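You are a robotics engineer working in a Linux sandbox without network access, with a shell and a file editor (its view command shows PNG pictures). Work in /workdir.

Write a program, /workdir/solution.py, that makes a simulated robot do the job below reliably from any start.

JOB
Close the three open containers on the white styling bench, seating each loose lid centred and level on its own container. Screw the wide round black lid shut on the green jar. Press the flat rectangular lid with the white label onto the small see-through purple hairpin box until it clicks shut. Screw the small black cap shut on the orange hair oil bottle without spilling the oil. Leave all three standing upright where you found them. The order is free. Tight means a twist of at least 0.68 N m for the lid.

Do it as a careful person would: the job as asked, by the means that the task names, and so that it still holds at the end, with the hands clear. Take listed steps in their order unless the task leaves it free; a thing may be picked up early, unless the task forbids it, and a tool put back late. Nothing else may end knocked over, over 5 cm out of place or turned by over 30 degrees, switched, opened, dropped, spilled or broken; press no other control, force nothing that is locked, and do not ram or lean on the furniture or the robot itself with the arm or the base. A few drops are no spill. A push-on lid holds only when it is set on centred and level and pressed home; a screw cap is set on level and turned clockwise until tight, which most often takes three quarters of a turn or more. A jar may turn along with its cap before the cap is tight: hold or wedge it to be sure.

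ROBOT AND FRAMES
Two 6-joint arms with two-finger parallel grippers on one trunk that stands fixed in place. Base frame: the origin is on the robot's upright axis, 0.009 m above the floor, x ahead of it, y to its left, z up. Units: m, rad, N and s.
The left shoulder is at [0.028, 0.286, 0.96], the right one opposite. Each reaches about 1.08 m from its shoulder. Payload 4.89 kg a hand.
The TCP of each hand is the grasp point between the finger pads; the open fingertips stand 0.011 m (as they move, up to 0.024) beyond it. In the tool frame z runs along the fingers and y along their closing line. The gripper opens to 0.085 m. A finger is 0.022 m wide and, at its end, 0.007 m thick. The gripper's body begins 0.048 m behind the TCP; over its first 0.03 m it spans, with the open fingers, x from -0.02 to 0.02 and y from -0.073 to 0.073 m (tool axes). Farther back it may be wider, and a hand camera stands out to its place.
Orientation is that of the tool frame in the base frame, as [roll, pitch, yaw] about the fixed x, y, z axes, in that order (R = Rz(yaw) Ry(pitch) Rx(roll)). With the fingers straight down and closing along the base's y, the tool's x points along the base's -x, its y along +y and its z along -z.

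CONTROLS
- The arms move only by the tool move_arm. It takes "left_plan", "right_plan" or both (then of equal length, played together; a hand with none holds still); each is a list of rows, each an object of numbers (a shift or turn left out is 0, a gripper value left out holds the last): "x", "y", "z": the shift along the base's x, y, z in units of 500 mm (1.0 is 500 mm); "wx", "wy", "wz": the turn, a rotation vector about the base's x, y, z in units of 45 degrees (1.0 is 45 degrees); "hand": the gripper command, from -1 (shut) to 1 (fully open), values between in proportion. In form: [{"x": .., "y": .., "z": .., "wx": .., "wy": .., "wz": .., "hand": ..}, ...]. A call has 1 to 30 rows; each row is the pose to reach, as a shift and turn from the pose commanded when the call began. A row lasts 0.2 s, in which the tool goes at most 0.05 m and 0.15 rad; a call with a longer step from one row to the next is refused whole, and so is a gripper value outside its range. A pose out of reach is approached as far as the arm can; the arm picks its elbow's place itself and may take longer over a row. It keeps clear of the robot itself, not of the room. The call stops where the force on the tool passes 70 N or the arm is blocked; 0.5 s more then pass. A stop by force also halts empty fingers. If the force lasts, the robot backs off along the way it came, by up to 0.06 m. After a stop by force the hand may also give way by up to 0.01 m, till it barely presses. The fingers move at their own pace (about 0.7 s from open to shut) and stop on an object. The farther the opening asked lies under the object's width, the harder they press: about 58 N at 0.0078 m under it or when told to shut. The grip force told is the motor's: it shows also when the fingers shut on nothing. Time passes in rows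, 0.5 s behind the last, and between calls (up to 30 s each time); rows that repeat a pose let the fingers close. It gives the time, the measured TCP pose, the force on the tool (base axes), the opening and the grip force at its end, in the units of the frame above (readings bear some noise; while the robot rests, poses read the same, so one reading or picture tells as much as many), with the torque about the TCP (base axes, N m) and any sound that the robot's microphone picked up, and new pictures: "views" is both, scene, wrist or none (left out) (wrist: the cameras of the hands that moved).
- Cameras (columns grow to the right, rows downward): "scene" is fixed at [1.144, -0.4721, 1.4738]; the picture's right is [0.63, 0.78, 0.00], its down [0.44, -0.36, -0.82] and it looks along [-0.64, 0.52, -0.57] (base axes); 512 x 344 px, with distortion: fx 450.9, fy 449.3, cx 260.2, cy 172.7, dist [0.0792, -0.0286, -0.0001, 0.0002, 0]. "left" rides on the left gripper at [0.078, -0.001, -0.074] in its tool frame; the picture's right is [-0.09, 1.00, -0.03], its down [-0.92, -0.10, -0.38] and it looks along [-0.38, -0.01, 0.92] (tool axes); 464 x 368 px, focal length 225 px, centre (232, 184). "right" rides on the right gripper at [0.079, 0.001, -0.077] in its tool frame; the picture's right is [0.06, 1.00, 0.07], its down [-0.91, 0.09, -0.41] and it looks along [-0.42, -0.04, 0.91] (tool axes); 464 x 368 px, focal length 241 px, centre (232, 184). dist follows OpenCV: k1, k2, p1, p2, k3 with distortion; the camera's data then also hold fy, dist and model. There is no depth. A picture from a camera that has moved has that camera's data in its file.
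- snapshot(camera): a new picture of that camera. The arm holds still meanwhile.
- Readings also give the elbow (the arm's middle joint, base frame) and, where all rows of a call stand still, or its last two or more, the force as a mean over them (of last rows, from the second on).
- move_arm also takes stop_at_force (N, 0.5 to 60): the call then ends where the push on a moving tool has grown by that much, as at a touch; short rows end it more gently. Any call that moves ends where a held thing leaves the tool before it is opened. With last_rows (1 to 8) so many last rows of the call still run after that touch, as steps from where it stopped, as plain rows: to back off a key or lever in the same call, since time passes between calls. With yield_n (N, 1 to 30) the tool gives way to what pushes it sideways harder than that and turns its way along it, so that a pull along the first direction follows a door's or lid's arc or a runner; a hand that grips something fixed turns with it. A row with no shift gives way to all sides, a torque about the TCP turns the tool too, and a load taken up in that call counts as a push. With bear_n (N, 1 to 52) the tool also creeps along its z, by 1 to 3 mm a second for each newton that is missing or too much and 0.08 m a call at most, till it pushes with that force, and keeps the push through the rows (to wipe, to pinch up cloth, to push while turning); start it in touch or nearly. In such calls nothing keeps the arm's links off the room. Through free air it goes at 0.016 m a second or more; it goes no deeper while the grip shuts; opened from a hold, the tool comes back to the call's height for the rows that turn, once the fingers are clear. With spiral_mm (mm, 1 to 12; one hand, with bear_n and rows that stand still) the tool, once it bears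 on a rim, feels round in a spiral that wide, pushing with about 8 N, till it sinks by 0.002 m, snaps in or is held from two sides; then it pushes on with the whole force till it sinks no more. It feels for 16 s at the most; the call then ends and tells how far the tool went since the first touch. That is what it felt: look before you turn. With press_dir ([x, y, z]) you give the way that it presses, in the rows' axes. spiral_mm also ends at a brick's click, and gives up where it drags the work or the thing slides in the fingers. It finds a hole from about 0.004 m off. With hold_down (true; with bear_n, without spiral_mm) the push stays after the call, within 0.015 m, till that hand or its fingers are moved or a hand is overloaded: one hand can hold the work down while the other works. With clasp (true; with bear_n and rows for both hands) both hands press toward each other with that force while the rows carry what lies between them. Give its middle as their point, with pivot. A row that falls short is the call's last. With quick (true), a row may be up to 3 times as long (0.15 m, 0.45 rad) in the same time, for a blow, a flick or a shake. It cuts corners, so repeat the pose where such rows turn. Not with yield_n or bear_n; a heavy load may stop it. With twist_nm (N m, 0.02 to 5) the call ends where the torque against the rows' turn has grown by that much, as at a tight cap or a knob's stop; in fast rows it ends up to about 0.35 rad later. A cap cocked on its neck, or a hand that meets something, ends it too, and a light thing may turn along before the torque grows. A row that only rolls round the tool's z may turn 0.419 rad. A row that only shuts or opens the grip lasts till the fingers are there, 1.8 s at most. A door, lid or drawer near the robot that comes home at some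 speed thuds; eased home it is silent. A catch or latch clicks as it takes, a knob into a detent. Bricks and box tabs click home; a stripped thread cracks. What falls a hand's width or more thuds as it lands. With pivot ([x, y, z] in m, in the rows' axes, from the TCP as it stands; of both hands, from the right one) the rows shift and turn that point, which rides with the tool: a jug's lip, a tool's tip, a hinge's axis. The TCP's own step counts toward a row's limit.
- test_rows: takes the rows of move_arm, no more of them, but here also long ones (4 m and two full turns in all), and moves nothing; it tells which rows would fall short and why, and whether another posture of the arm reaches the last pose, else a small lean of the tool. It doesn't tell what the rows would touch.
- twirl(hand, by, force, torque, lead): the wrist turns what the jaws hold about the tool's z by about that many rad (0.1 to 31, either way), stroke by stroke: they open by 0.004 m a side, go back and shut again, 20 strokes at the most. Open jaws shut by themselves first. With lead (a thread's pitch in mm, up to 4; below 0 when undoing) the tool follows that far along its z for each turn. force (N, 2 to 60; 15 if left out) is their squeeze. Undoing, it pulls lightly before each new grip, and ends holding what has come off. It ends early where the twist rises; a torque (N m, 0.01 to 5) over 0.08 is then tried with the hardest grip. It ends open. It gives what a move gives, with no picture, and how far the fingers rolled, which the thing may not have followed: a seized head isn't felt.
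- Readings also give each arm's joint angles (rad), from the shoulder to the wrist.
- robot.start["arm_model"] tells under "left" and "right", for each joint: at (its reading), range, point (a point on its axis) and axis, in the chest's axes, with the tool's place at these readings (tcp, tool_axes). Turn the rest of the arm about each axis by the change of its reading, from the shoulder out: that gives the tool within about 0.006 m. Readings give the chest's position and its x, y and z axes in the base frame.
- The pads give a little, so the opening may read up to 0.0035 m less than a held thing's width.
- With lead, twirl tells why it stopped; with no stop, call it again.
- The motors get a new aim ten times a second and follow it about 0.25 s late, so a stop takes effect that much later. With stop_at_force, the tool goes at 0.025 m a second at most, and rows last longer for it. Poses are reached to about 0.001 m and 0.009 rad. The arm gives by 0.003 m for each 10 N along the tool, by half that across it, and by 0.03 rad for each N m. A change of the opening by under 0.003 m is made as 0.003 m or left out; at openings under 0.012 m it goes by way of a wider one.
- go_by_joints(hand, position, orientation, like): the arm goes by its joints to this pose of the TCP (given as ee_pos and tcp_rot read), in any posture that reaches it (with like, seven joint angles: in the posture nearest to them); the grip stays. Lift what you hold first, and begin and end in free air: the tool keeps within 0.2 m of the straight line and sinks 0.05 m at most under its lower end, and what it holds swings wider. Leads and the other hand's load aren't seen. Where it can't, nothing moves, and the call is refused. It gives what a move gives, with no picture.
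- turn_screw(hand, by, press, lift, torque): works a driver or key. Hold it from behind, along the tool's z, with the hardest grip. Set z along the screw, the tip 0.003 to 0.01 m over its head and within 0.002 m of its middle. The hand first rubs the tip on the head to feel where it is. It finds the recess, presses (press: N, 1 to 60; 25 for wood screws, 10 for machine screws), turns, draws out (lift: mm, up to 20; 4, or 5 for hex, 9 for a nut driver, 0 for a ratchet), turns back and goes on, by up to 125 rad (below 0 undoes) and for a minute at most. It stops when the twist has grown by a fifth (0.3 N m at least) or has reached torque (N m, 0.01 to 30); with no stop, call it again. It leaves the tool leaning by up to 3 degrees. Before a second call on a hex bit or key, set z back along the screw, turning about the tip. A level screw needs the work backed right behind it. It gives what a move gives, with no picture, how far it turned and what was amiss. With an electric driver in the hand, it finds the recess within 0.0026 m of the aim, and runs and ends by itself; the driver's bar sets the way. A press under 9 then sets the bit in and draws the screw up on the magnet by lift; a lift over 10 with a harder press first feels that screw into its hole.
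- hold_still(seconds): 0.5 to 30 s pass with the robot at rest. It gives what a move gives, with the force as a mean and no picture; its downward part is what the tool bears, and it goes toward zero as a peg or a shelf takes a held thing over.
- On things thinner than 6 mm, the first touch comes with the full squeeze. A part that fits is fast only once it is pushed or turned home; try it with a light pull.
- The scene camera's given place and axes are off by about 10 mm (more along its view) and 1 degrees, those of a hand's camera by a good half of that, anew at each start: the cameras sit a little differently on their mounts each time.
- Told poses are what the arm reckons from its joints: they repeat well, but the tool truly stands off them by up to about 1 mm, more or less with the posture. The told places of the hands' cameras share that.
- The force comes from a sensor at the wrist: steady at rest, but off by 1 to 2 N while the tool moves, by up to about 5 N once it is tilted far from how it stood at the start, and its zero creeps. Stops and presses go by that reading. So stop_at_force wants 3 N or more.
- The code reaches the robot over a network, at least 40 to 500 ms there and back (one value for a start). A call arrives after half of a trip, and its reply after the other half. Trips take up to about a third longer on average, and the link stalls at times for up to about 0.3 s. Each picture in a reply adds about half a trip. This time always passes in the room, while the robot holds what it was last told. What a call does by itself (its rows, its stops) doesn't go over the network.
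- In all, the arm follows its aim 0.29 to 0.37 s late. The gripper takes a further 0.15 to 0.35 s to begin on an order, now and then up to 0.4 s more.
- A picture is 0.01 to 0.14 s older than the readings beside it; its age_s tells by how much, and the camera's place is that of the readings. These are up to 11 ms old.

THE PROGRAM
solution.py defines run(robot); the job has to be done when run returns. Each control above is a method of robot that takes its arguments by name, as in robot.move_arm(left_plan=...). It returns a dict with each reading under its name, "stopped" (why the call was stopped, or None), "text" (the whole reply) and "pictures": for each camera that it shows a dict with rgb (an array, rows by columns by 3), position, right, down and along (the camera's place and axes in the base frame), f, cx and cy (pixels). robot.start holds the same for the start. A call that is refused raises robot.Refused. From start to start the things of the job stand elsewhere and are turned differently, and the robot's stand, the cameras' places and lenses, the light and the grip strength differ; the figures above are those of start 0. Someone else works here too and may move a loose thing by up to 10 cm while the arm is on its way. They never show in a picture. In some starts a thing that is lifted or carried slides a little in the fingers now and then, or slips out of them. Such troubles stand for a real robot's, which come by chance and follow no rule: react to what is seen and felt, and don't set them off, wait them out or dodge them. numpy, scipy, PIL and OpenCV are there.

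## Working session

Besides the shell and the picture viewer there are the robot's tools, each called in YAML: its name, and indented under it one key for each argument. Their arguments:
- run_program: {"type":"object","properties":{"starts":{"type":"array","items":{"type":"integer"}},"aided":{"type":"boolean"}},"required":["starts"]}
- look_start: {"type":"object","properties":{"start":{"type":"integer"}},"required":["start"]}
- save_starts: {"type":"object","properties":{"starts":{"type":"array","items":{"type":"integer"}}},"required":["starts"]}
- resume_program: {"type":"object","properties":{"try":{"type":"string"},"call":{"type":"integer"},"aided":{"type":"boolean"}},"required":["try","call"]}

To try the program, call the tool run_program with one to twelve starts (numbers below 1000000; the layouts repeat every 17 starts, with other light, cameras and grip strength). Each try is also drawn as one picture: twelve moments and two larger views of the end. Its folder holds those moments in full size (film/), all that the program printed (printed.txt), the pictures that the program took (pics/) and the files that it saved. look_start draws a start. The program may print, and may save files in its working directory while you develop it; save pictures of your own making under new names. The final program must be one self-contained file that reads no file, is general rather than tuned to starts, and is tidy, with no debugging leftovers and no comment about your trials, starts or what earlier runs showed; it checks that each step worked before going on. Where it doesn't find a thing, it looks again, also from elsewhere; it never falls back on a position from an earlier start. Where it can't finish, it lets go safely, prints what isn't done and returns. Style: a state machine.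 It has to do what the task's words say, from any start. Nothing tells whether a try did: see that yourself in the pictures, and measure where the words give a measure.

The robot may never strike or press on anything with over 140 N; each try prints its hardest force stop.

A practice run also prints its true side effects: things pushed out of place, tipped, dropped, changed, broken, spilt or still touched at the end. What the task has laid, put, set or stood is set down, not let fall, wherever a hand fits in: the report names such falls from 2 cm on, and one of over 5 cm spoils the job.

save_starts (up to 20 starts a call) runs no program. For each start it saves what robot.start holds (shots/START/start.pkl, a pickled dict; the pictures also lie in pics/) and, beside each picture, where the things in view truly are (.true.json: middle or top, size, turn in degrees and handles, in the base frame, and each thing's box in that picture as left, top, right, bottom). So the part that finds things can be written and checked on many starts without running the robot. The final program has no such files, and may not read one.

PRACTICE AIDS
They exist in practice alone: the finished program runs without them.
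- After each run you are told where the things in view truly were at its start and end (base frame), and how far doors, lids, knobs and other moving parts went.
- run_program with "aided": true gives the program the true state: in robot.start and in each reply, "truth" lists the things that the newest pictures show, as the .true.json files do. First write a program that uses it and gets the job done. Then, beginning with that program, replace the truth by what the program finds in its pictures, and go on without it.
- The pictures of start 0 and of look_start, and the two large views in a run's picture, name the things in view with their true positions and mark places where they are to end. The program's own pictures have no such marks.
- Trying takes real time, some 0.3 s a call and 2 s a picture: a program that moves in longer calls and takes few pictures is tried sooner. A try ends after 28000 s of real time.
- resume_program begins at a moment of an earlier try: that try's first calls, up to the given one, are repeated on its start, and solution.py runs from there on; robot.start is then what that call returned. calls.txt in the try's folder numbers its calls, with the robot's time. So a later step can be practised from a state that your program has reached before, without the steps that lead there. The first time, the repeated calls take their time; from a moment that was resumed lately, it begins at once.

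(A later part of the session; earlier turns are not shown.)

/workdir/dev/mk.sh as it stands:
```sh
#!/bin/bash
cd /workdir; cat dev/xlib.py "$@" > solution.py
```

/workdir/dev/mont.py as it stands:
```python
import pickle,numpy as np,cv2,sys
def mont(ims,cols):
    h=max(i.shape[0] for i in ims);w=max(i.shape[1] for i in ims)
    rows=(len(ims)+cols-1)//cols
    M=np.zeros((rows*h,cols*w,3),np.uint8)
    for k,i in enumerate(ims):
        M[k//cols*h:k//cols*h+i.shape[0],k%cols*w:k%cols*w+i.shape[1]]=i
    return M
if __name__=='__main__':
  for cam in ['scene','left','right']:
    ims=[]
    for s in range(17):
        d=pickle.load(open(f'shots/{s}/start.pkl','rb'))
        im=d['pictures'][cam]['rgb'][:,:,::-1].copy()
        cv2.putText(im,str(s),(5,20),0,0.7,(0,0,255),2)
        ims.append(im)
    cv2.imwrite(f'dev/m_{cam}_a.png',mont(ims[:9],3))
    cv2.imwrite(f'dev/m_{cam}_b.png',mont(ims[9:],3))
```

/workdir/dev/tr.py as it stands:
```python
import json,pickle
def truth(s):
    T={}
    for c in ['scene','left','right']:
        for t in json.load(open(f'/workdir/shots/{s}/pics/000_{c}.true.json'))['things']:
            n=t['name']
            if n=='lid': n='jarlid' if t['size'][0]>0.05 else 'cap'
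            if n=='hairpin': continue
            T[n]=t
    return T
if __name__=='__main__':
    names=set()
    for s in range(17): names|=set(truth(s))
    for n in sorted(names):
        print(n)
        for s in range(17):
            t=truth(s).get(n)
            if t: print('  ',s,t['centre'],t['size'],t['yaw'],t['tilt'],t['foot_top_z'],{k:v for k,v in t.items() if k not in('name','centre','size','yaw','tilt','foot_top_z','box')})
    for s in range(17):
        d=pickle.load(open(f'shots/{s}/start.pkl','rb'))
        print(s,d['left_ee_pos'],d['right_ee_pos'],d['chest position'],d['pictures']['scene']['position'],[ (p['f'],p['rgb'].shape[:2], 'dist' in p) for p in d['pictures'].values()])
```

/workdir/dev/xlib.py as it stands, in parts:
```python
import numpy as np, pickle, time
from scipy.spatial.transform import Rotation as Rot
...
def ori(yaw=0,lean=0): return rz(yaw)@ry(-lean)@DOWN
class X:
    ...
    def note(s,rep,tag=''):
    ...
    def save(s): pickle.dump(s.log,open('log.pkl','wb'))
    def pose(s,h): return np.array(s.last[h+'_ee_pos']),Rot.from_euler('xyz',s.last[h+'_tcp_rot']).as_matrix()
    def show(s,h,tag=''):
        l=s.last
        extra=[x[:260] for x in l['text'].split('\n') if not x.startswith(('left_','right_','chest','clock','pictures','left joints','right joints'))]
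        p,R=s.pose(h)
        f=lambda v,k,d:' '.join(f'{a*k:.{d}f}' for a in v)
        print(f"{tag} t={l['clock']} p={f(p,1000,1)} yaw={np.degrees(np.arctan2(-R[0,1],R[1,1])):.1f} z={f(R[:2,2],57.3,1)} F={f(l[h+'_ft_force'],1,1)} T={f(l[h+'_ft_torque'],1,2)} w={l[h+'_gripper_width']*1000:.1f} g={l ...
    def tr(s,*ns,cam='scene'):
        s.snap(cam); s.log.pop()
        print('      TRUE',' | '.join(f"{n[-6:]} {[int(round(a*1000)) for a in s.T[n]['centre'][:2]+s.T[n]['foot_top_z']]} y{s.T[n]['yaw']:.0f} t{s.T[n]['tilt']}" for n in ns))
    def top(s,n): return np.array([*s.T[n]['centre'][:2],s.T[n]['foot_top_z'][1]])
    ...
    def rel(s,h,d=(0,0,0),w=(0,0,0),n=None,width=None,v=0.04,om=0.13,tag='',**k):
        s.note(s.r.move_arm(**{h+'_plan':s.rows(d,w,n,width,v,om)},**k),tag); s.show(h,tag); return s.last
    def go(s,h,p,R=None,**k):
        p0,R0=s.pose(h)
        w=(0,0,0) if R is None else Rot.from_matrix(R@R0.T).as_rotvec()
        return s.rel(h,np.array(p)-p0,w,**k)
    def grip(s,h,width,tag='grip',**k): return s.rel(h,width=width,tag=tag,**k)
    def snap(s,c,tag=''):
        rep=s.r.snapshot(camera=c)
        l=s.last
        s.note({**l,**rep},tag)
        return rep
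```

View /workdir/dev/a.png

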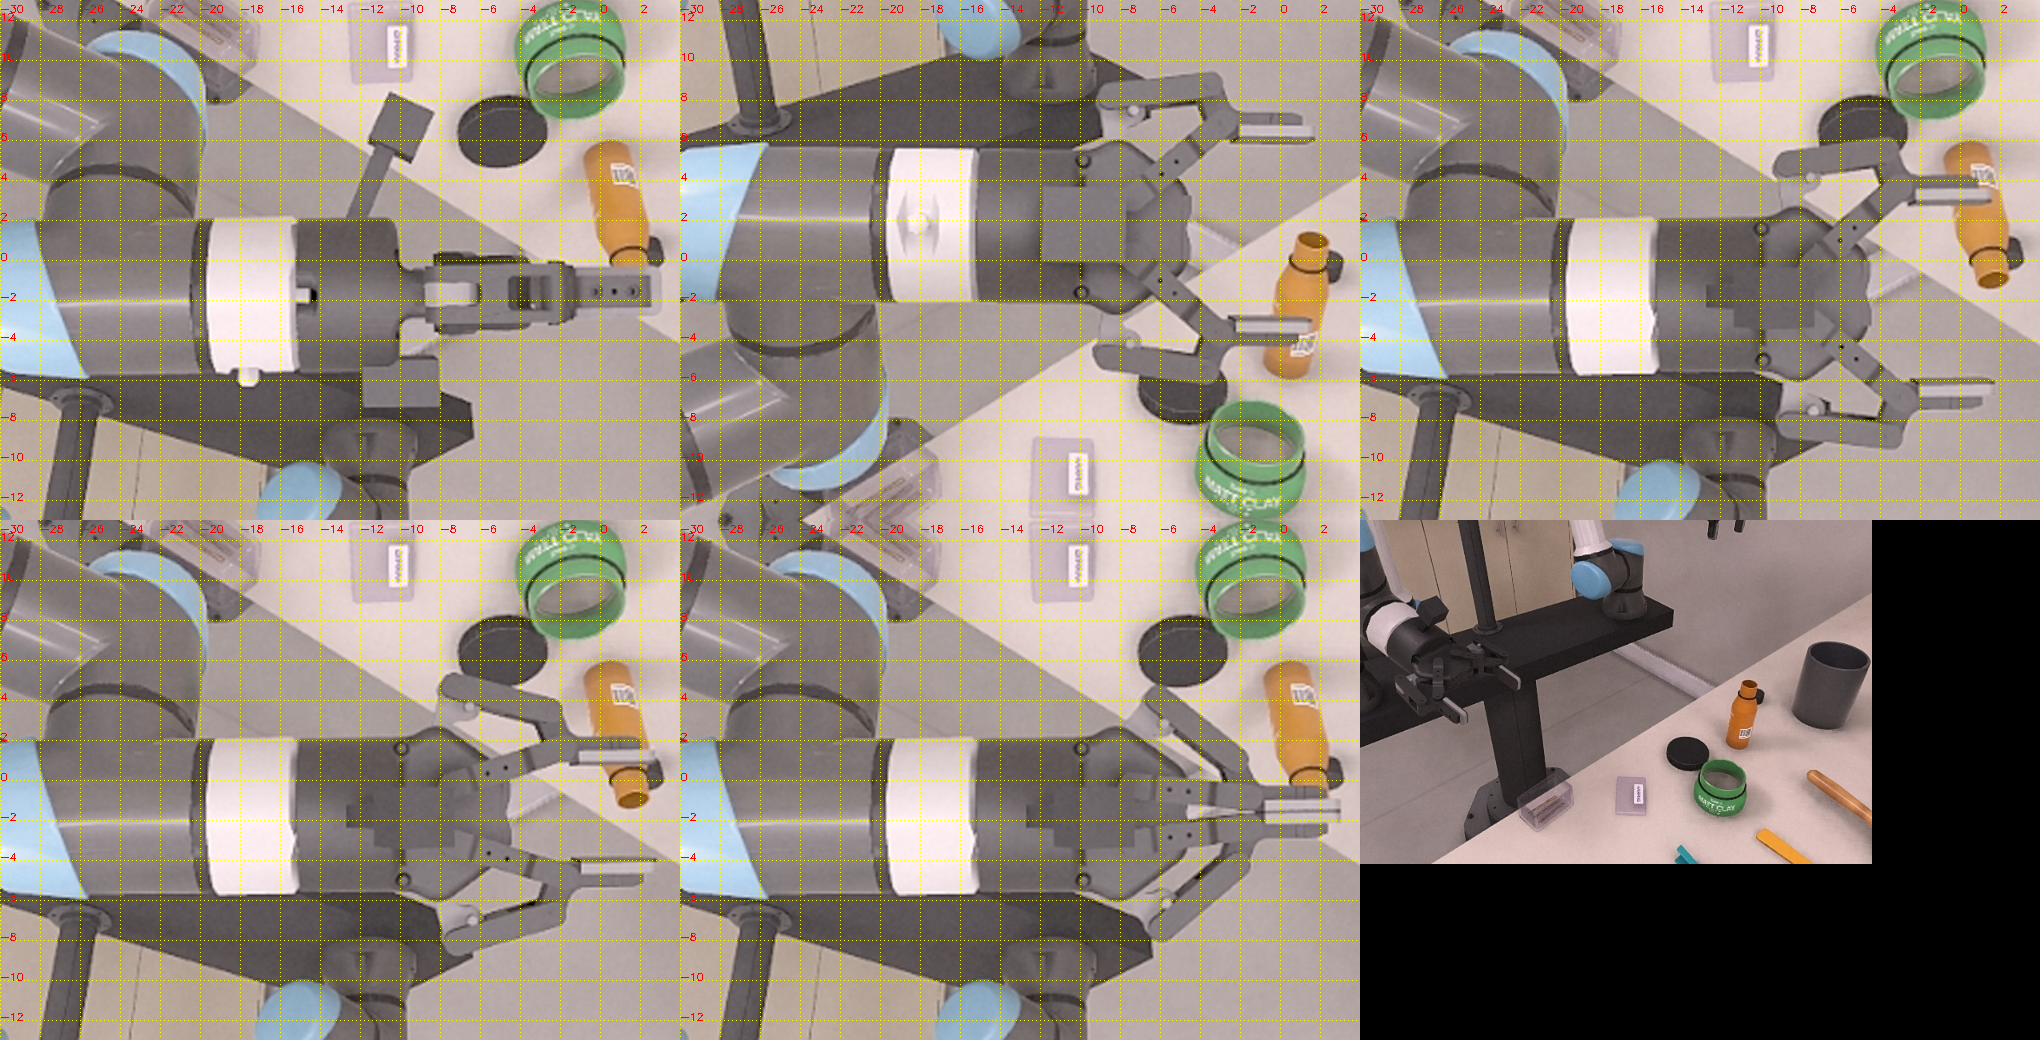

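```bash
cd /workdir; ls dev runs; python3 - <<'E'
import pickle,numpy as np
for s in (0,5,9):
    d=pickle.load(open(f'shots/{s}/start.pkl','rb'))
    for h in ('left','right'):
        m=d['arm_model'][h]; P=np.array(m['point']); A=np.array(m['axis'])
        print(s,h,m['at'],P[0],np.linalg.norm(np.diff(np.r_[P,[m['tcp']]],axis=0),axis=1).round(4),((P-P[0])@A[1]).round(4))
E
```

```text
dev:
a.png
e1.py
e2.py
e3.py
m_left_a.png
m_left_b.png
m_right_a.png
m_right_b.png
m_scene_a.png
m_scene_b.png
mk.sh
mont.py
tr.py
v3.py
xlib.py

runs:
002_start3
003_start0
004_start0
005_start0
006_start0
0 left [0.233, 0.06405, 0.0, 1.48458, 1.54898, 1.5708, 0.23265] [0.06 0.42 0.  ] [0.138  0.     0.4447 0.392  0.1269 0.1414 0.1421] [ 0.    -0.138 -0.138 -0.007 -0.007 -0.134 -0.134]
0 right [0.0939, -0.07557, 0.0, 1.59209, 1.51669, 1.57097, 0.09442] [ 0.06 -0.42  0.  ] [0.138  0.     0.4447 0.392  0.1271 0.1414 0.142 ] [0.     0.138  0.138  0.007  0.007  0.134  0.1339]
5 left [0.24103, 0.10856, 0.0, 1.74149, 1.85005, 1.57062, 0.2412] [0.06 0.42 0.  ] [0.138  0.     0.4447 0.392  0.127  0.1414 0.142 ] [ 0.     -0.138  -0.138  -0.007  -0.0071 -0.134  -0.1341]
5 right [-0.05829, -0.08378, 0.0, 1.93662, 1.85337, 1.5708, -0.05864] [ 0.06 -0.42  0.  ] [0.138  0.     0.4447 0.392  0.127  0.1415 0.1421] [0.     0.138  0.138  0.007  0.007  0.134  0.1339]
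9 left [0.49882, -0.11502, 0.0, 1.45892, 1.34338, 1.57027, 0.49916] [0.06 0.42 0.  ] [0.138  0.     0.4447 0.392  0.127  0.1413 0.1421] [ 0.     -0.138  -0.138  -0.007  -0.0071 -0.134  -0.134 ]
9 right [-0.01117, -0.12793, 0.0, 1.37584, 1.24808, 1.57115, -0.01152] [ 0.06 -0.42  0.  ] [0.138  0.     0.4447 0.3921 0.127  0.1414 0.142 ] [0.    0.138 0.138 0.007 0.007 0.134 0.134]
```

save_starts:
  starts: [17,18,19,20,21,22,23,24,25,26,27,28,29,30,31,32,33,34,51,68]

```text
shots/17: start.pkl, pics/000_scene.true.json, pics/000_right.true.json, pics/000_left.true.json
shots/18: start.pkl, pics/000_scene.true.json, pics/000_right.true.json, pics/000_left.true.json
shots/19: start.pkl, pics/000_scene.true.json, pics/000_right.true.json, pics/000_left.true.json
shots/20: start.pkl, pics/000_scene.true.json, pics/000_right.true.json, pics/000_left.true.json
shots/21: start.pkl, pics/000_scene.true.json, pics/000_right.true.json, pics/000_left.true.json
shots/22: start.pkl, pics/000_scene.true.json, pics/000_right.true.json, pics/000_left.true.json
shots/23: start.pkl, pics/000_scene.true.json, pics/000_right.true.json, pics/000_left.true.json
shots/24: start.pkl, pics/000_scene.true.json, pics/000_right.true.json, pics/000_left.true.json
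shots/25: start.pkl, pics/000_scene.true.json, pics/000_right.true.json, pics/000_left.true.json
shots/26: start.pkl, pics/000_scene.true.json, pics/000_right.true.json, pics/000_left.true.json
shots/27: start.pkl, pics/000_scene.true.json, pics/000_right.true.json, pics/000_left.true.json
shots/28: start.pkl, pics/000_scene.true.json, pics/000_right.true.json, pics/000_left.true.json
shots/29: start.pkl, pics/000_scene.true.json, pics/000_right.true.json, pics/000_left.true.json
shots/30: start.pkl, pics/000_scene.true.json, pics/000_right.true.json, pics/000_left.true.json
shots/31: start.pkl, pics/000_scene.true.json, pics/000_right.true.json, pics/000_left.true.json
shots/32: start.pkl, pics/000_scene.true.json, pics/000_right.true.json, pics/000_left.true.json
shots/33: start.pkl, pics/000_scene.true.json, pics/000_right.true.json, pics/000_left.true.json
shots/34: start.pkl, pics/000_scene.true.json, pics/000_right.true.json, pics/000_left.true.json
shots/51: start.pkl, pics/000_scene.true.json, pics/000_right.true.json, pics/000_left.true.json
shots/68: start.pkl, pics/000_scene.true.json, pics/000_right.true.json, pics/000_left.true.json
```

```bash
cd /workdir; python3 - <<'E'
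import sys,pickle; sys.path.insert(0,'dev')
from tr import truth
for s in (0,17,34,51,68,1,18,3,20,9,26,11,28,13,30):
    T=truth(s); d=pickle.load(open(f'shots/{s}/start.pkl','rb'))
    print(s,d['pictures']['scene']['position'],' | '.join(f"{n[-6:]} {T[n]['centre'][:2]} {T[n]['size'][0]} {T[n]['foot_top_z']}" for n in ('hair clay jar','hair oil bottle','hairpin box','brush pot') if n in T))
import cv2
from mont import mont
ims=[]
for s in (17,34,51,68,20,26,28,30,33):
    d=pickle.load(open(f'shots/{s}/start.pkl','rb'))
    im=d['pictures']['scene']['rgb'][:,:,::-1].copy(); cv2.putText(im,str(s),(5,20),0,0.7,(0,0,255),2); ims.append(im)
cv2.imwrite('dev/a.png',mont(ims,3))
E
```

```text
0 [ 1.144  -0.4721  1.4738] ay jar [0.84, -0.009] 0.084 [0.866, 0.924] | bottle [0.768, 0.126] 0.045 [0.866, 1.006] | in box [0.685, -0.252] 0.08 [0.866, 0.91] | sh pot [0.812, 0.334] 0.111 [0.866, 1.009]
17 [ 0.8835 -0.5397  1.6006] ay jar [0.84, -0.009] 0.084 [0.866, 0.924] | bottle [0.768, 0.126] 0.045 [0.866, 1.006] | in box [0.685, -0.252] 0.08 [0.866, 0.91]
34 [ 0.6735 -0.5726  1.614 ] ay jar [0.84, -0.009] 0.084 [0.866, 0.924] | bottle [0.768, 0.126] 0.045 [0.866, 1.006] | in box [0.685, -0.252] 0.08 [0.866, 0.91]
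51 [ 0.9461 -0.5043  1.6048] ay jar [0.84, -0.009] 0.084 [0.866, 0.924] | bottle [0.768, 0.126] 0.045 [0.866, 1.006] | in box [0.685, -0.252] 0.08 [0.866, 0.91] | sh pot [0.812, 0.334] 0.111 [0.866, 1.009]
68 [ 0.7599 -0.6426  1.5179] ay jar [0.84, -0.009] 0.084 [0.866, 0.924] | bottle [0.768, 0.126] 0.045 [0.866, 1.006] | in box [0.685, -0.252] 0.08 [0.866, 0.91] | sh pot [0.812, 0.334] 0.111 [0.866, 1.009]
1 [ 1.3663 -0.5738  1.4369] ay jar [0.87, -0.141] 0.085 [0.798, 0.85] | bottle [0.757, 0.154] 0.045 [0.798, 0.925] | in box [0.889, -0.484] 0.08 [0.798, 0.837] | sh pot [0.718, -0.517] 0.113 [0.798, 0.944]
18 [ 1.4261 -0.4074  1.4812] ay jar [0.87, -0.14] 0.085 [0.798, 0.85] | bottle [0.757, 0.155] 0.045 [0.798, 0.925] | in box [0.889, -0.484] 0.08 [0.798, 0.837] | sh pot [0.718, -0.516] 0.113 [0.798, 0.944]
3 [0.8866 0.4651 1.4587] ay jar [0.872, -0.263] 0.077 [0.79, 0.842] | bottle [0.907, -0.093] 0.04 [0.79, 0.916] | in box [0.892, -0.437] 0.072 [0.79, 0.829] | sh pot [0.875, 0.085] 0.097 [0.79, 0.931]
20 [0.8205 0.4289 1.5454] ay jar [0.872, -0.263] 0.077 [0.79, 0.842] | bottle [0.907, -0.093] 0.04 [0.79, 0.916] | in box [0.892, -0.437] 0.072 [0.79, 0.829] | sh pot [0.875, 0.085] 0.097 [0.79, 0.931]
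9 [ 1.3271 -0.2057  1.6048] ay jar [0.861, -0.145] 0.085 [0.892, 0.951] | bottle [0.878, 0.306] 0.045 [0.892, 1.033] | in box [0.667, -0.325] 0.08 [0.892, 0.936]
26 [ 0.3764 -0.4264  1.7954] ay jar [0.861, -0.145] 0.085 [0.892, 0.951] | bottle [0.878, 0.306] 0.045 [0.892, 1.033] | in box [0.667, -0.325] 0.08 [0.892, 0.936]
11 [ 0.9486 -0.5423  1.5619] ay jar [0.891, -0.061] 0.083 [0.787, 0.839] | bottle [0.904, 0.05] 0.044 [0.787, 0.912] | in box [0.859, -0.252] 0.078 [0.787, 0.826] | sh pot [0.758, 0.041] 0.108 [0.787, 0.93]
28 [1.0271 0.5047 1.4646] ay jar [0.891, -0.061] 0.083 [0.787, 0.839] | bottle [0.904, 0.05] 0.044 [0.787, 0.912] | in box [0.859, -0.252] 0.078 [0.787, 0.826] | sh pot [0.758, 0.041] 0.108 [0.787, 0.93]
13 [ 0.8034 -0.6161  1.7105] ay jar [0.871, 0.121] 0.082 [0.876, 0.935] | bottle [0.914, 0.246] 0.043 [0.876, 1.017] | in box [0.857, -0.349] 0.078 [0.876, 0.92]
30 [ 0.9508 -0.6691  1.6248] ay jar [0.871, 0.121] 0.082 [0.876, 0.935] | bottle [0.913, 0.246] 0.043 [0.876, 1.017] | in box [0.857, -0.349] 0.078 [0.876, 0.92]
```

View /workdir/dev/a.png

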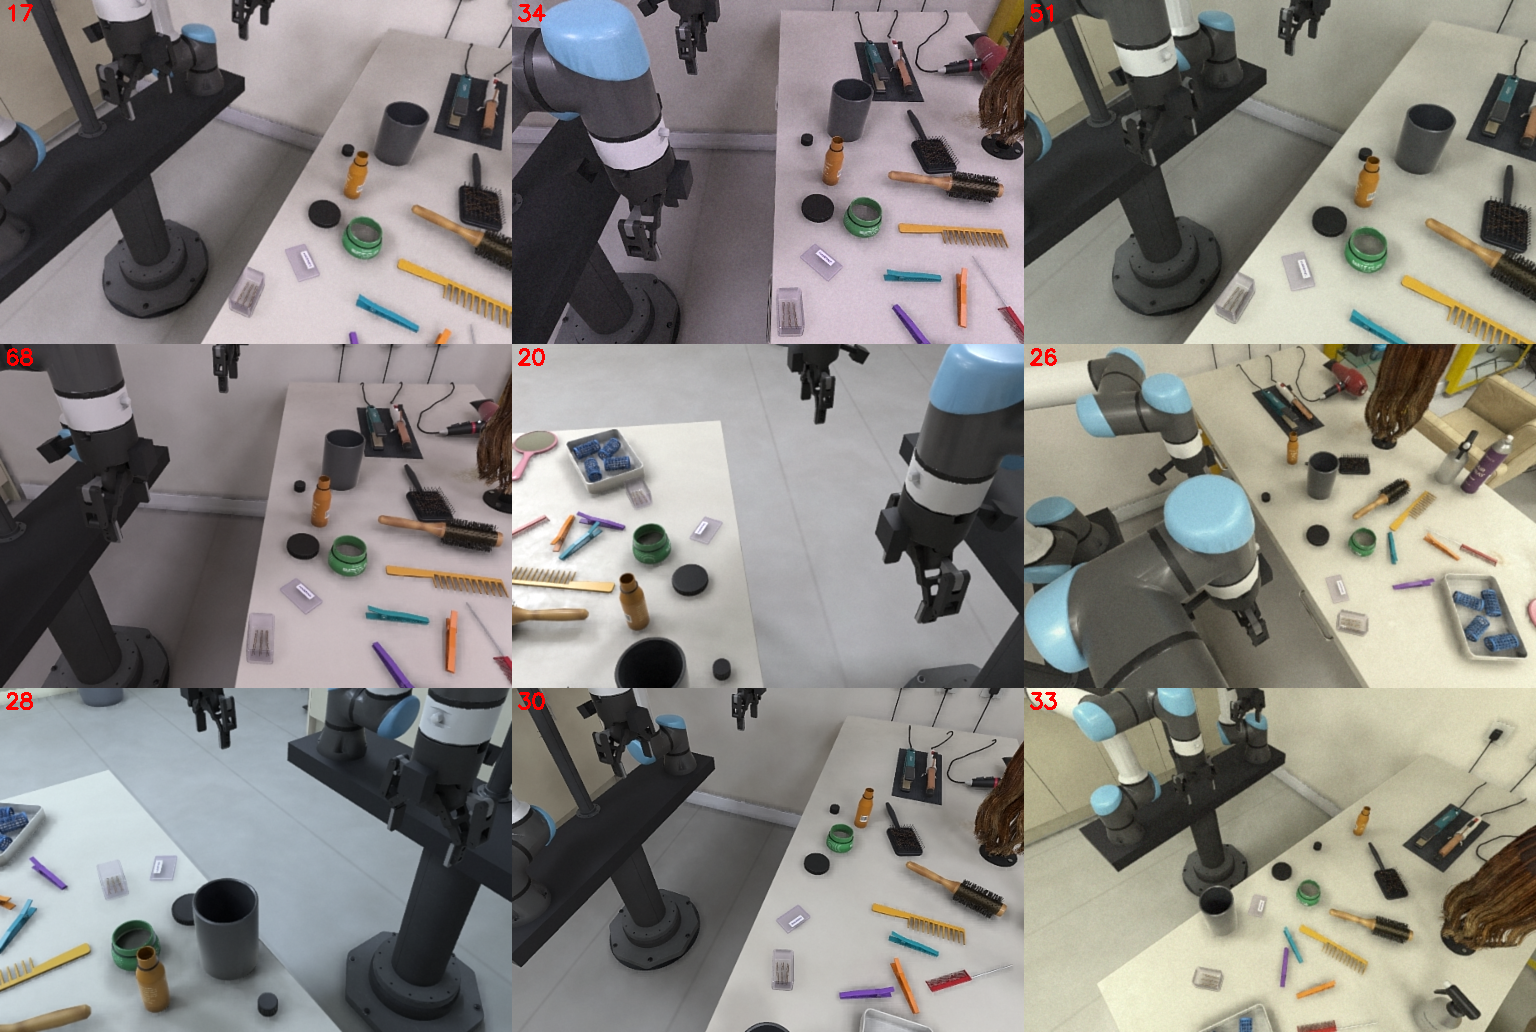

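```bash
cd /workdir; python3 - <<'E'
import pickle,numpy as np
L=pickle.load(open('runs/003_start0/log.pkl','rb'))
c=L[2][1]['pictures']['right']
for u,v in ((10,76),(450,77)):
    d=c['along']+c['right']*(u-c['cx'])/c['f']+c['down']*(v-c['cy'])/c['f']
    print(c['position']+d*(0.866-c['position'][2])/d[2])
E
cat > dev/e4.py <<'E'
def run(robot):
    x=X(robot); top=x.top; tr=x.tr
    h='right'; g='left'; J='hair clay jar'
    tz=0.866
    home=top(J)
    # box lid out of the way
    a=np.radians(x.T['hairpin box lid']['yaw']); b=np.radians(x.T['hairpin box']['yaw'])
    x.go(h,top('hairpin box lid')+[0,0,0.06],ori(a),width=0.065)
    x.go(h,top('hairpin box lid')+[0,0,0.03],ori(a))
    x.go(h,top('hairpin box lid')+[0,0,0.0145],ori(a))
    x.grip(h,0.046)
    x.rel(h,(0,0,0.08),views='wrist')
    x.go(h,top('hairpin box')+[0,0.003,0.05],ori(b))
    x.go(h,top('hairpin box')+[0,0.003,0.03],ori(b),views='wrist')
    x.rel(h,(0,0,-0.02),n=10,stop_at_force=4,tag='touch',views='wrist')
    tr('hairpin box lid','hairpin box')
    x.grip(h,0.065)
    x.rel(h,(0,0,0.05),views='wrist')
    x.grip(h,0.0)
    x.rel(h,(0,0,-0.06),n=12,stop_at_force=4,tag='touch')
    for f in (10,20,40):
        x.rel(h,n=4,bear_n=f,tag='bear%d'%f)
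        tr('hairpin box lid','hairpin box')
    x.rel(h,(0,0,0.08),width=0.085,views='wrist')
    # carry the jar
    R=ori(0.3,0.3)
    x.go(h,home+[0,0,0.08],R)
    x.go(h,home+[0,0,0.03],R)
    x.go(h,home+[0,0,0.003],R)
    x.grip(h,0.0,views='wrist')
    x.rel(h,(0,0,0.005)); tr(J)
    x.go(h,[0.82,-0.11,home[2]+0.008],v=0.015)
    x.go(h,[0.708,-0.11,home[2]+0.008],v=0.015); tr(J)
    x.rel(h,(0,0,-0.02),n=10,stop_at_force=4,tag='touch')
    x.grip(h,0.085)
    x.rel(h,(0,0,0.1),views='wrist'); tr(J)
    st=top(J)
    x.go(g,[0.52,0.0,1.05],ori(-0.2,1.0))
    Rg=ori(0,np.pi/2)
    x.go(g,[0.58,st[1],tz+0.024],Rg,views='both')
    print(x.last['left_joint angles'])
    x.go(g,[st[0]-0.05,st[1],tz+0.024],Rg)
    x.go(g,[st[0]-0.004,st[1],tz+0.024],Rg,n=12,stop_at_force=4); tr(J)
    x.grip(g,0,views='both'); tr(J)
    x.go(h,top(J)+[0,0,0.05],ori(0),views='wrist')
    x.go(h,top('jarlid')+[0,0,0.12],ori(0.6))
    x.go(h,top('jarlid')+[0,0,0.03],ori(0.6))
    x.go(h,top('jarlid')+[0,0,0.0],ori(0.6))
    x.grip(h,0.0,views='both')
    x.rel(h,(0,0,0.09),views='wrist')
    tr('jarlid',J)
    x.go(h,top(J)+[0,0,0.04],ori(2.0))
    x.go(h,top(J)+[0,0,0.025],ori(2.0),views='wrist')
    tr('jarlid',J)
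    x.rel(h,(0,0,-0.03),n=10,stop_at_force=4,tag='touch',views='both')
    tr('jarlid',J)
    x.note(robot.twirl(hand=h,by=9,force=40,torque=0.9,lead=4)); x.show(h,'twirl'); print(x.last['text'][:600]); x.show(g)
    tr('jarlid',J)
    x.grip(h,0)
    for i in range(12):
        x.rel(h,w=(0,0,-0.04),n=1,tag='turn'); print('     holder T',x.last[g+'_ft_torque'],x.last[g+'_ft_force'])
        tr('jarlid',J)
    x.grip(h,0.085)
    x.rel(h,(0,0,0.08),views='wrist')
    x.grip(g,0.085)
    x.rel(g,(-0.1,0,0),v=0.01); tr('jarlid',J)
    x.save()
E
dev/mk.sh dev/e4.py; sed -i 's/x\[:260\]/x.replace("; the commanded pose now lies on the row'"'"'s line, as far along as the tool got","")[:260]/' dev/xlib.py solution.py
```

```text
[ 0.65562465 -0.39631643  0.866     ]
[ 0.64053953 -0.14421354  0.866     ]
```

run_program:
  starts: [0]
  aided: true

```text
start 0: the program ran to its end; ended at 126 s after 84 calls; force stops 0; side effects: wax green was pushed out of place; picture: runs/008_start0/film.png
truly, at the start (base frame, m): hair clay jar middle [0.84, -0.009, 0.895], turned 30.0 degrees; hairpin box middle [0.685, -0.252, 0.888], turned -82.0 degrees; hair oil bottle middle [0.768, 0.126, 0.936], turned -57.0 degrees; lid middle [0.702, 0.268, 0.877], turned -88.0 degrees; hairpin middle [0.674, -0.253, 0.871], turned -87.0 degrees; hairpin middle [0.685, -0.252, 0.871], turned -83.0 degrees; hairpin middle [0.697, -0.25, 0.871], turned -79.0 degrees; lid middle [0.736, 0.022, 0.874], turned -65.0 degrees; brush pot middle [0.812, 0.334, 0.937], turned -43.0 degrees; hairpin box lid middle [0.747, -0.125, 0.87], turned -40.0 degrees
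truly, at the end (base frame, m): hair clay jar middle [0.719, -0.109, 0.895], turned 2.0 degrees; hairpin box middle [0.686, -0.251, 0.888], turned -82.0 degrees; hair oil bottle middle [0.768, 0.126, 0.936], turned -57.0 degrees; lid middle [0.719, -0.109, 0.92], turned 71.0 degrees; hairpin middle [0.675, -0.253, 0.871], turned -87.0 degrees; hairpin box lid middle [0.688, -0.249, 0.914], turned -81.0 degrees; hairpin middle [0.686, -0.251, 0.871], turned -83.0 degrees; hairpin middle [0.698, -0.25, 0.871], turned -79.0 degrees; teal clip jaw middle [0.938, -0.14, 0.881], turned to -0.0 degrees (shut 0.0, open 32.0); sectioning clip middle [0.938, -0.14, 0.868], turned 6.0 degrees; purple clip jaw middle [0.924, -0.257, 0.881], turned to -0.0 degrees (shut 0.0, open 32.0); sectioning clip middle [0.924, -0.257, 0.868], turned 122.0 degrees; roller drawer middle [0.894, -0.167, 0.719], slid to 0.0 (shut 0.0, open 0.403); sectioning clip middle [1.028, -0.177, 0.868], turned -101.0 degrees; wide tooth comb middle [1.044, -0.02, 0.869], turned 2.0 degrees; lid middle [0.702, 0.268, 0.877], turned -88.0 degrees
truly, parts that move: teal clip jaw turns from 0 (shut) to 32 (open) degrees: -0 at the start, -0 to -0 on the way, -0 at the end; purple clip jaw turns from 0 (shut) to 32 (open) degrees: -0 at the start, -0 to -0 on the way, -0 at the end; roller drawer slides from 0 (shut) to 403 (open) mm: 0 at the start, 0 to 0 on the way, 0 at the end; orange clip jaw turns from 0 (shut) to 32 (open) degrees: -0 at the start, -0 to -0 on the way, -0 at the end
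der T [-0.03, 0.29, -2.55] [-4.8, 3.9, 1.7]
      TRUE jarlid [714, -110, 911, 928] y79 t0 | ay jar [714, -110, 866, 924] y10 t0
turn t=109.9 p=713.3 -109.2 923.5 yaw=-1.6 z=-0.0 -0.5 F=-2.8 -3.4 -0.1 T=-0.02 0.05 2.78 w=76.9 g=57
     holder T [-0.01, 0.29, -2.77] [-1.9, 4.8, 1.8]
      TRUE jarlid [713, -109, 911, 928] y77 t0 | ay jar [713, -109, 866, 924] y8 t0
turn t=111.0 p=713.2 -109.6 923.5 yaw=-3.6 z=-0.0 -0.4 F=-2.5 -3.0 2.0 T=0.06 0.10 2.88 w=76.9 g=56
     holder T [-0.05, 0.27, -2.92] [-2.1, 3.7, 1.6]
      TRUE jarlid [714, -110, 911, 928] y75 t0 | ay jar [713, -110, 866, 924] y6 t0
turn t=112.2 p=713.7 -109.4 923.5 yaw=-5.9 z=0.0 -0.5 F=-1.3 -4.0 2.0 T=0.06 0.05 2.77 w=76.9 g=57
     holder T [-0.05, 0.27, -2.78] [-3.4, 4.7, 1.6]
      TRUE jarlid [714, -109, 911, 928] y73 t0 | ay jar [714, -109, 866, 924] y4 t0
turn t=113.4 p=714.0 -109.9 923.5 yaw=-8.4 z=-0.0 -0.5 F=1.4 -3.4 -0.3 T=0.00 0.09 2.75 w=76.9 g=57
     holder T [-0.07, 0.27, -2.76] [-5.7, 4.2, 1.8]
      TRUE jarlid [715, -110, 911, 928] y70 t0 | ay jar [715, -110, 866, 924] y1 t0
turn t=114.6 p=715.3 -110.2 923.6 yaw=-11.8 z=0.4 -0.6 F=5.1 -3.8 1.0 T=0.04 -0.03 2.19 w=76.9 g=57
     holder T [-0.07, 0.21, -2.23] [-9.8, 4.7, 2.1]
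      TRUE jarlid [716, -110, 911, 928] y67 t0 | ay jar [716, -110, 866, 925] y-2 t0
turn t=115.8 p=715.4 -110.3 923.6 yaw=-13.1 z=0.3 -0.5 F=5.7 -4.9 0.9 T=-0.11 0.02 2.76 w=76.9 g=56
     holder T [-0.01, 0.32, -2.78] [-10.1, 5.6, 2.0]
      TRUE jarlid [716, -110, 911, 928] y66 t0 | ay jar [716, -110, 866, 924] y-3 t0
turn t=117.0 p=715.2 -110.3 923.6 yaw=-14.4 z=0.3 -0.5 F=4.4 -5.1 0.6 T=-0.15 -0.03 3.40 w=76.9 g=56
     holder T [-0.04, 0.33, -3.36] [-8.9, 6.1, 1.7]
      TRUE jarlid [716, -110, 911, 928] y64 t0 | ay jar [716, -110, 866, 924] y-4 t0
turn t=118.3 p=714.8 -110.5 923.6 yaw=-15.6 z=0.0 -0.5 F=3.5 -6.3 1.1 T=-0.13 0.02 3.90 w=76.9 g=57
     holder T [-0.06, 0.33, -3.84] [-8.2, 7.5, 1.6]
      TRUE jarlid [715, -111, 911, 928] y63 t0 | ay jar [715, -111, 866, 925] y-5 t0
grip t=119.9 p=714.1 -109.4 922.7 yaw=-22.6 z=0.0 -0.5 F=0.5 -0.4 -0.4 T=0.06 0.06 0.00 w=85.1 g=0
 t=121.0 p=713.9 -109.5 1003.2 yaw=-22.6 z=0.0 -0.5 F=0.6 -0.2 -0.6 T=0.03 0.08 -0.02 w=85.1 g=0
grip t=122.6 p=709.6 -108.8 889.6 yaw=-0.1 z=57.3 -0.1 F=-4.6 1.4 1.5 T=-0.05 0.27 -0.14 w=85.1 g=0
 t=125.3 p=609.3 -109.0 889.9 yaw=-0.1 z=57.3 -0.1 F=-4.5 0.9 1.5 T=-0.03 0.27 -0.05 w=85.1 g=0
      TRUE jarlid [719, -109, 911, 928] y71 t0 | ay jar [719, -109, 866, 924] y2 t0
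```

```bash
cd /workdir; grep -v '^left_\|^right_' $(ls -d runs/* | tail -1)/printed.txt | sed -n '4,92p' | cut -c1-250
```

```text
grip t=6.3 p=747.1 -125.3 888.4 yaw=-39.8 z=-0.0 0.6 F=0.6 0.2 -0.2 T=-0.02 0.07 0.00 w=51.1 g=28
 t=7.5 p=747.3 -125.3 968.5 yaw=-39.8 z=-0.2 0.3 F=0.5 -0.3 -0.6 T=0.04 0.06 -0.01 w=51.1 g=28
 t=9.5 p=684.5 -248.7 959.7 yaw=-82.2 z=0.1 -0.3 F=0.3 -0.1 -0.3 T=0.02 0.05 -0.01 w=51.1 g=28
 t=10.4 p=685.8 -249.7 939.8 yaw=-81.6 z=0.0 0.4 F=0.2 0.0 -0.2 T=0.01 0.02 0.01 w=51.1 g=27
touch t=12.4 p=686.2 -249.5 933.5 yaw=-81.6 z=0.0 0.4 F=0.3 0.2 1.4 T=0.00 -0.03 0.00 w=51.1 g=28 stopped in row 6 (right hand): the force on the tool changed by as much as was asked
      TRUE ox lid [686, -249, 911, 920] y-81 t1 | in box [685, -252, 866, 910] y-82 t0
grip t=14.0 p=686.1 -249.5 933.5 yaw=-81.6 z=0.0 0.4 F=0.3 0.0 0.2 T=-0.01 0.03 0.00 w=64.8 g=0
 t=15.2 p=685.6 -249.4 983.1 yaw=-81.6 z=0.1 0.4 F=0.8 -0.1 -0.7 T=0.02 0.11 -0.01 w=64.8 g=0
grip t=17.2 p=685.6 -249.3 983.2 yaw=-81.6 z=0.0 0.4 F=0.6 -0.2 -0.7 T=0.02 0.08 0.00 w=0.0 g=33
touch t=19.9 p=685.5 -249.4 942.1 yaw=-81.6 z=0.0 0.4 F=0.5 0.1 -0.3 T=-0.01 0.06 0.01 w=0.0 g=34 stopped in row 10 (right hand): the force on the tool changed by as much as was asked
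bear10 t=21.4 p=685.9 -249.3 940.9 yaw=-81.6 z=0.3 0.3 F=-0.7 -0.5 10.3 T=-0.05 0.09 0.00 w=0.0 g=48
      TRUE ox lid [687, -249, 909, 917] y-81 t0 | in box [685, -252, 866, 910] y-82 t0
bear20 t=23.2 p=686.0 -249.4 940.6 yaw=-81.6 z=0.6 0.3 F=0.6 -0.4 19.7 T=-0.03 0.10 0.01 w=0.0 g=47
      TRUE ox lid [687, -249, 909, 917] y-81 t0 | in box [685, -252, 866, 909] y-82 t0
bear40 t=25.0 p=686.7 -248.7 940.2 yaw=-81.6 z=1.0 0.4 F=-2.9 -1.1 40.2 T=-0.03 0.18 0.00 w=0.0 g=48
      TRUE ox lid [688, -249, 909, 917] y-81 t0 | in box [686, -252, 866, 909] y-82 t0
 t=26.4 p=685.1 -249.0 1000.5 yaw=-81.6 z=0.2 0.2 F=0.7 0.0 -0.5 T=0.00 0.10 0.00 w=85.1 g=0 heard: snap
 t=30.1 p=840.1 -8.6 1003.6 yaw=16.7 z=16.2 4.8 F=0.6 0.1 -0.1 T=0.00 0.05 0.02 w=85.1 g=0
 t=31.2 p=839.6 -10.1 954.7 yaw=17.3 z=16.1 4.9 F=0.7 0.2 0.3 T=-0.02 0.10 0.02 w=85.1 g=0
 t=32.2 p=840.6 -8.4 927.1 yaw=17.3 z=16.1 4.9 F=0.7 0.4 -0.1 T=-0.04 0.07 0.01 w=85.1 g=0
grip t=34.3 p=840.7 -8.6 926.9 yaw=17.2 z=16.2 4.9 F=0.5 0.5 0.9 T=-0.06 0.22 0.00 w=69.7 g=56
 t=35.4 p=840.7 -8.5 931.2 yaw=17.2 z=16.2 4.9 F=0.5 0.4 -2.4 T=-0.03 0.02 0.00 w=69.7 g=57
      TRUE ay jar [840, -9, 870, 929] y30 t0
 t=38.3 p=819.4 -110.2 933.3 yaw=17.1 z=16.5 5.0 F=0.7 0.4 1.9 T=-0.07 0.01 -0.01 w=69.1 g=56
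 t=40.6 p=708.1 -109.5 933.2 yaw=17.3 z=16.5 5.0 F=2.4 0.3 3.7 T=-0.15 0.07 0.04 w=69.1 g=56
      TRUE ay jar [712, -108, 866, 924] y33 t0
touch t=41.9 p=707.6 -109.6 933.2 yaw=17.2 z=16.5 5.0 F=0.6 0.5 1.1 T=-0.09 0.05 -0.02 w=69.1 g=56 stopped in row 2 (right hand): the force on the tool changed by as much as was asked
grip t=43.3 p=708.4 -110.1 933.2 yaw=17.2 z=16.5 5.0 F=1.2 0.5 -0.3 T=-0.05 0.14 0.00 w=85.1 g=0
 t=44.6 p=708.3 -110.1 1033.8 yaw=17.2 z=16.5 5.0 F=1.0 0.2 -0.7 T=-0.02 0.09 0.00 w=85.1 g=0
      TRUE ay jar [713, -109, 866, 924] y33 t0
 t=47.4 p=519.3 0.2 1051.1 yaw=-11.5 z=47.2 -9.7 F=-4.1 0.6 1.5 T=-0.03 -0.09 0.06 w=85.1 g=0
 t=49.4 p=580.6 -109.0 888.4 yaw=0.1 z=57.3 0.1 F=-5.0 1.3 1.5 T=-0.05 0.29 -0.13 w=85.1 g=0
[0.86, 1.162, 0.0, 1.464, 4.201, 2.433, -0.007]
 t=51.1 p=662.7 -109.7 890.4 yaw=0.2 z=57.3 0.2 F=-5.3 0.6 1.8 T=-0.04 0.32 -0.03 w=85.1 g=0
 t=54.2 p=709.1 -108.6 889.5 yaw=0.2 z=57.3 0.2 F=-5.4 1.0 1.5 T=-0.05 0.27 -0.07 w=85.1 g=0
      TRUE ay jar [713, -109, 866, 924] y33 t0
grip t=56.6 p=709.6 -109.1 889.7 yaw=0.1 z=57.3 0.1 F=-5.2 1.6 1.6 T=-0.03 0.26 -0.12 w=84.1 g=57
      TRUE ay jar [714, -109, 866, 924] y33 t0
 t=58.5 p=713.5 -109.0 974.2 yaw=0.1 z=-0.3 0.1 F=0.6 -0.3 0.0 T=0.05 0.07 0.02 w=85.1 g=0
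 t=60.3 p=736.2 22.2 1002.3 yaw=34.5 z=-0.0 0.0 F=0.3 -0.8 -0.3 T=0.10 0.02 0.00 w=85.1 g=0
 t=61.6 p=736.5 21.4 912.0 yaw=34.3 z=0.1 0.0 F=0.9 -0.2 -0.2 T=0.03 0.12 0.00 w=85.1 g=0
 t=62.6 p=735.8 23.1 882.1 yaw=34.3 z=0.1 0.0 F=0.6 0.0 0.1 T=0.02 0.08 0.00 w=85.1 g=0
grip t=64.7 p=735.7 23.1 882.0 yaw=34.3 z=0.0 0.1 F=0.5 -0.3 0.2 T=0.06 0.07 0.01 w=77.2 g=57
 t=66.2 p=736.0 22.1 971.8 yaw=34.3 z=-0.1 0.1 F=0.6 -0.5 -0.4 T=0.07 0.07 -0.01 w=77.2 g=56
      TRUE jarlid [736, 22, 956, 972] y-65 t0 | ay jar [713, -109, 866, 924] y33 t0
 t=69.5 p=713.1 -108.4 964.1 yaw=114.6 z=-0.1 0.1 F=0.4 0.0 -0.2 T=0.00 0.05 0.00 w=76.9 g=53
 t=70.5 p=713.8 -108.8 949.0 yaw=114.5 z=-0.1 0.1 F=0.4 -0.1 0.1 T=0.02 0.06 0.01 w=76.9 g=53
      TRUE jarlid [714, -109, 937, 956] y12 t1 | ay jar [714, -109, 866, 924] y33 t0
touch t=73.6 p=713.6 -109.1 925.2 yaw=114.5 z=-0.2 0.5 F=0.7 -0.5 -0.9 T=0.09 0.08 0.01 w=76.9 g=52 stopped in row 10 (right hand): the force on the tool changed by as much as was asked
      TRUE jarlid [713, -109, 914, 932] y12 t0 | ay jar [713, -109, 866, 924] y33 t0
twirl t=102.0 p=713.9 -109.2 922.9 yaw=5.0 z=0.2 -0.5 F=0.6 -0.1 -0.6 T=0.00 0.09 0.00 w=85.1 g=0 fingers rolled: 4.852 strokes: 4 stopped: the twist at the wrist rose to the torque asked for
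clock: 102.0
 t=102.0 p=709.6 -108.8 889.6 yaw=-0.1 z=57.3 -0.1 F=-4.8 1.4 2.2 T=-0.01 0.30 -0.12 w=81.5 g=56 fingers rolled: 4.852 strokes: 4 stopped: the twist at the wrist rose to the torque asked for
      TRUE jarlid [714, -109, 911, 928] y84 t0 | ay jar [714, -109, 866, 924] y15 t0
grip t=104.2 p=713.9 -108.9 923.3 yaw=5.0 z=0.1 -0.3 F=0.5 0.1 -0.4 T=0.07 0.06 0.01 w=76.9 g=57
turn t=105.2 p=713.9 -109.1 923.3 yaw=4.0 z=0.1 -0.3 F=-0.4 -1.3 0.6 T=0.08 0.06 0.50 w=76.9 g=56
     holder T [0.04, 0.27, -0.6] [-4.7, 1.9, 1.8]
      TRUE jarlid [714, -109, 911, 928] y83 t0 | ay jar [714, -109, 866, 924] y14 t0
turn t=106.3 p=713.8 -109.3 923.3 yaw=2.6 z=0.1 -0.4 F=0.6 -2.3 -0.3 T=-0.04 0.13 1.22 w=76.9 g=56
     holder T [-0.04, 0.27, -1.28] [-4.6, 3.1, 1.5]
      TRUE jarlid [714, -109, 911, 928] y81 t0 | ay jar [714, -109, 866, 924] y12 t0
turn t=107.5 p=713.6 -109.4 923.3 yaw=1.4 z=0.1 -0.3 F=0.3 -2.6 0.0 T=0.12 0.20 1.94 w=76.9 g=56
     holder T [-0.13, 0.18, -1.94] [-4.3, 2.9, 1.4]
      TRUE jarlid [714, -109, 911, 928] y80 t0 | ay jar [714, -109, 866, 924] y11 t0
turn t=108.7 p=713.4 -109.6 923.5 yaw=0.2 z=0.1 -0.4 F=0.1 -2.5 -0.5 T=-0.08 0.05 2.51 w=76.9 g=56
     holder T [-0.03, 0.29, -2.55] [-4.8, 3.9, 1.7]
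      TRUE jarlid [714, -110, 911, 928] y79 t0 | ay jar [714, -110, 866, 924] y10 t0
turn t=109.9 p=713.3 -109.2 923.5 yaw=-1.6 z=-0.0 -0.5 F=-2.8 -3.4 -0.1 T=-0.02 0.05 2.78 w=76.9 g=57
     holder T [-0.01, 0.29, -2.77] [-1.9, 4.8, 1.8]
      TRUE jarlid [713, -109, 911, 928] y77 t0 | ay jar [713, -109, 866, 924] y8 t0
turn t=111.0 p=713.2 -109.6 923.5 yaw=-3.6 z=-0.0 -0.4 F=-2.5 -3.0 2.0 T=0.06 0.10 2.88 w=76.9 g=56
     holder T [-0.05, 0.27, -2.92] [-2.1, 3.7, 1.6]
      TRUE jarlid [714, -110, 911, 928] y75 t0 | ay jar [713, -110, 866, 924] y6 t0
turn t=112.2 p=713.7 -109.4 923.5 yaw=-5.9 z=0.0 -0.5 F=-1.3 -4.0 2.0 T=0.06 0.05 2.77 w=76.9 g=57
     holder T [-0.05, 0.27, -2.78] [-3.4, 4.7, 1.6]
      TRUE jarlid [714, -109, 911, 928] y73 t0 | ay jar [714, -109, 866, 924] y4 t0
turn t=113.4 p=714.0 -109.9 923.5 yaw=-8.4 z=-0.0 -0.5 F=1.4 -3.4 -0.3 T=0.00 0.09 2.75 w=76.9 g=57
     holder T [-0.07, 0.27, -2.76] [-5.7, 4.2, 1.8]
      TRUE jarlid [715, -110, 911, 928] y70 t0 | ay jar [715, -110, 866, 924] y1 t0
turn t=114.6 p=715.3 -110.2 923.6 yaw=-11.8 z=0.4 -0.6 F=5.1 -3.8 1.0 T=0.04 -0.03 2.19 w=76.9 g=57
     holder T [-0.07, 0.21, -2.23] [-9.8, 4.7, 2.1]
      TRUE jarlid [716, -110, 911, 928] y67 t0 | ay jar [716, -110, 866, 925] y-2 t0
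turn t=115.8 p=715.4 -110.3 923.6 yaw=-13.1 z=0.3 -0.5 F=5.7 -4.9 0.9 T=-0.11 0.02 2.76 w=76.9 g=56
     holder T [-0.01, 0.32, -2.78] [-10.1, 5.6, 2.0]
      TRUE jarlid [716, -110, 911, 928] y66 t0 | ay jar [716, -110, 866, 924] y-3 t0
turn t=117.0 p=715.2 -110.3 923.6 yaw=-14.4 z=0.3 -0.5 F=4.4 -5.1 0.6 T=-0.15 -0.03 3.40 w=76.9 g=56
     holder T [-0.04, 0.33, -3.36] [-8.9, 6.1, 1.7]
      TRUE jarlid [716, -110, 911, 928] y64 t0 | ay jar [716, -110, 866, 924] y-4 t0
turn t=118.3 p=714.8 -110.5 923.6 yaw=-15.6 z=0.0 -0.5 F=3.5 -6.3 1.1 T=-0.13 0.02 3.90 w=76.9 g=57
```

```bash
cd /workdir; cat > dev/e5.py <<'E'
def run(robot):
    x=X(robot); top=x.top
    x.show=lambda h,tag='': (print('   !!',[l[:90] for l in x.last['text'].split('\n') if l.startswith(('heard','stopped'))]) if (x.last['stopped'] or 'heard' in x.last['text']) else None)
    def inhand(h,n):
        x.snap(h); x.log.pop(); p,R=x.pose(h); t=x.T[n]
        q=R.T@(np.array(t['centre'])-p)*1000
        yaw=(t['yaw']-np.degrees(np.arctan2(-R[0,1],R[1,1]))+180)%360-180
        return f"({q[0]:.0f},{q[1]:.0f},{q[2]:.0f} y{yaw:.0f} t{t['tilt']} w{x.last[h+'_gripper_width']*1000:.1f} g{x.last[h+'_grip_force']:.0f})"
    tz=x.T['hair clay jar']['foot_top_z'][0]
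    for h,n,dz in (('right','hairpin box lid',0.0225),('left','cap',0.027),('right','jarlid',0.018)):
        s=1 if h=='left' else -1
        x.go(h,[0.72,0.12*s,tz+0.25],ori(0),views='wrist')
        if n not in x.T: print('no',n); continue
        w=x.T[n]['size'][1]
        for under in (0.004,0.02):
            P=top(n); P[2]=tz+dz
            a=(np.radians(x.T[n]['yaw'])+np.pi/2)%np.pi-np.pi/2 if 'box' in n else 0.2
            x.go(h,P+[0,0,0.2],ori(a),width=min(0.085,w+0.015)); x.go(h,P+[0,0,0.03],ori(a)); x.go(h,P,ori(a))
            x.grip(h,w-under); o=[inhand(h,n)]
            for d,r in (((0,0,0.01),0),((0,0,0.06),0),((0,0,0.1),0),((0,0.1,0),0.8),((0,-0.1,0),-0.8),((0,0,0),0),((0,0,-0.165),0)):
                x.rel(h,d,(0,0,r),n=None if any(d) else 15); o.append(inhand(h,n))
            print(n,under,*[a for i,a in enumerate(o)])
            x.rel(h,(0,0,-0.015),n=5,stop_at_force=4) if False else None
            x.grip(h,min(0.085,w+0.015)); x.go(h,P+[0,0,0.2],views='wrist')
        x.go(h,[0.55,0.3*s,tz+0.3],ori(0))
E
dev/mk.sh dev/e5.py; sed -i 's/^import numpy as np, pickle, time$/import numpy as np, pickle, time, builtins\ndef print(*a): builtins.print(*a,file=open("out.txt","a"))/' dev/xlib.py solution.py
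```

```text
(no output)
```

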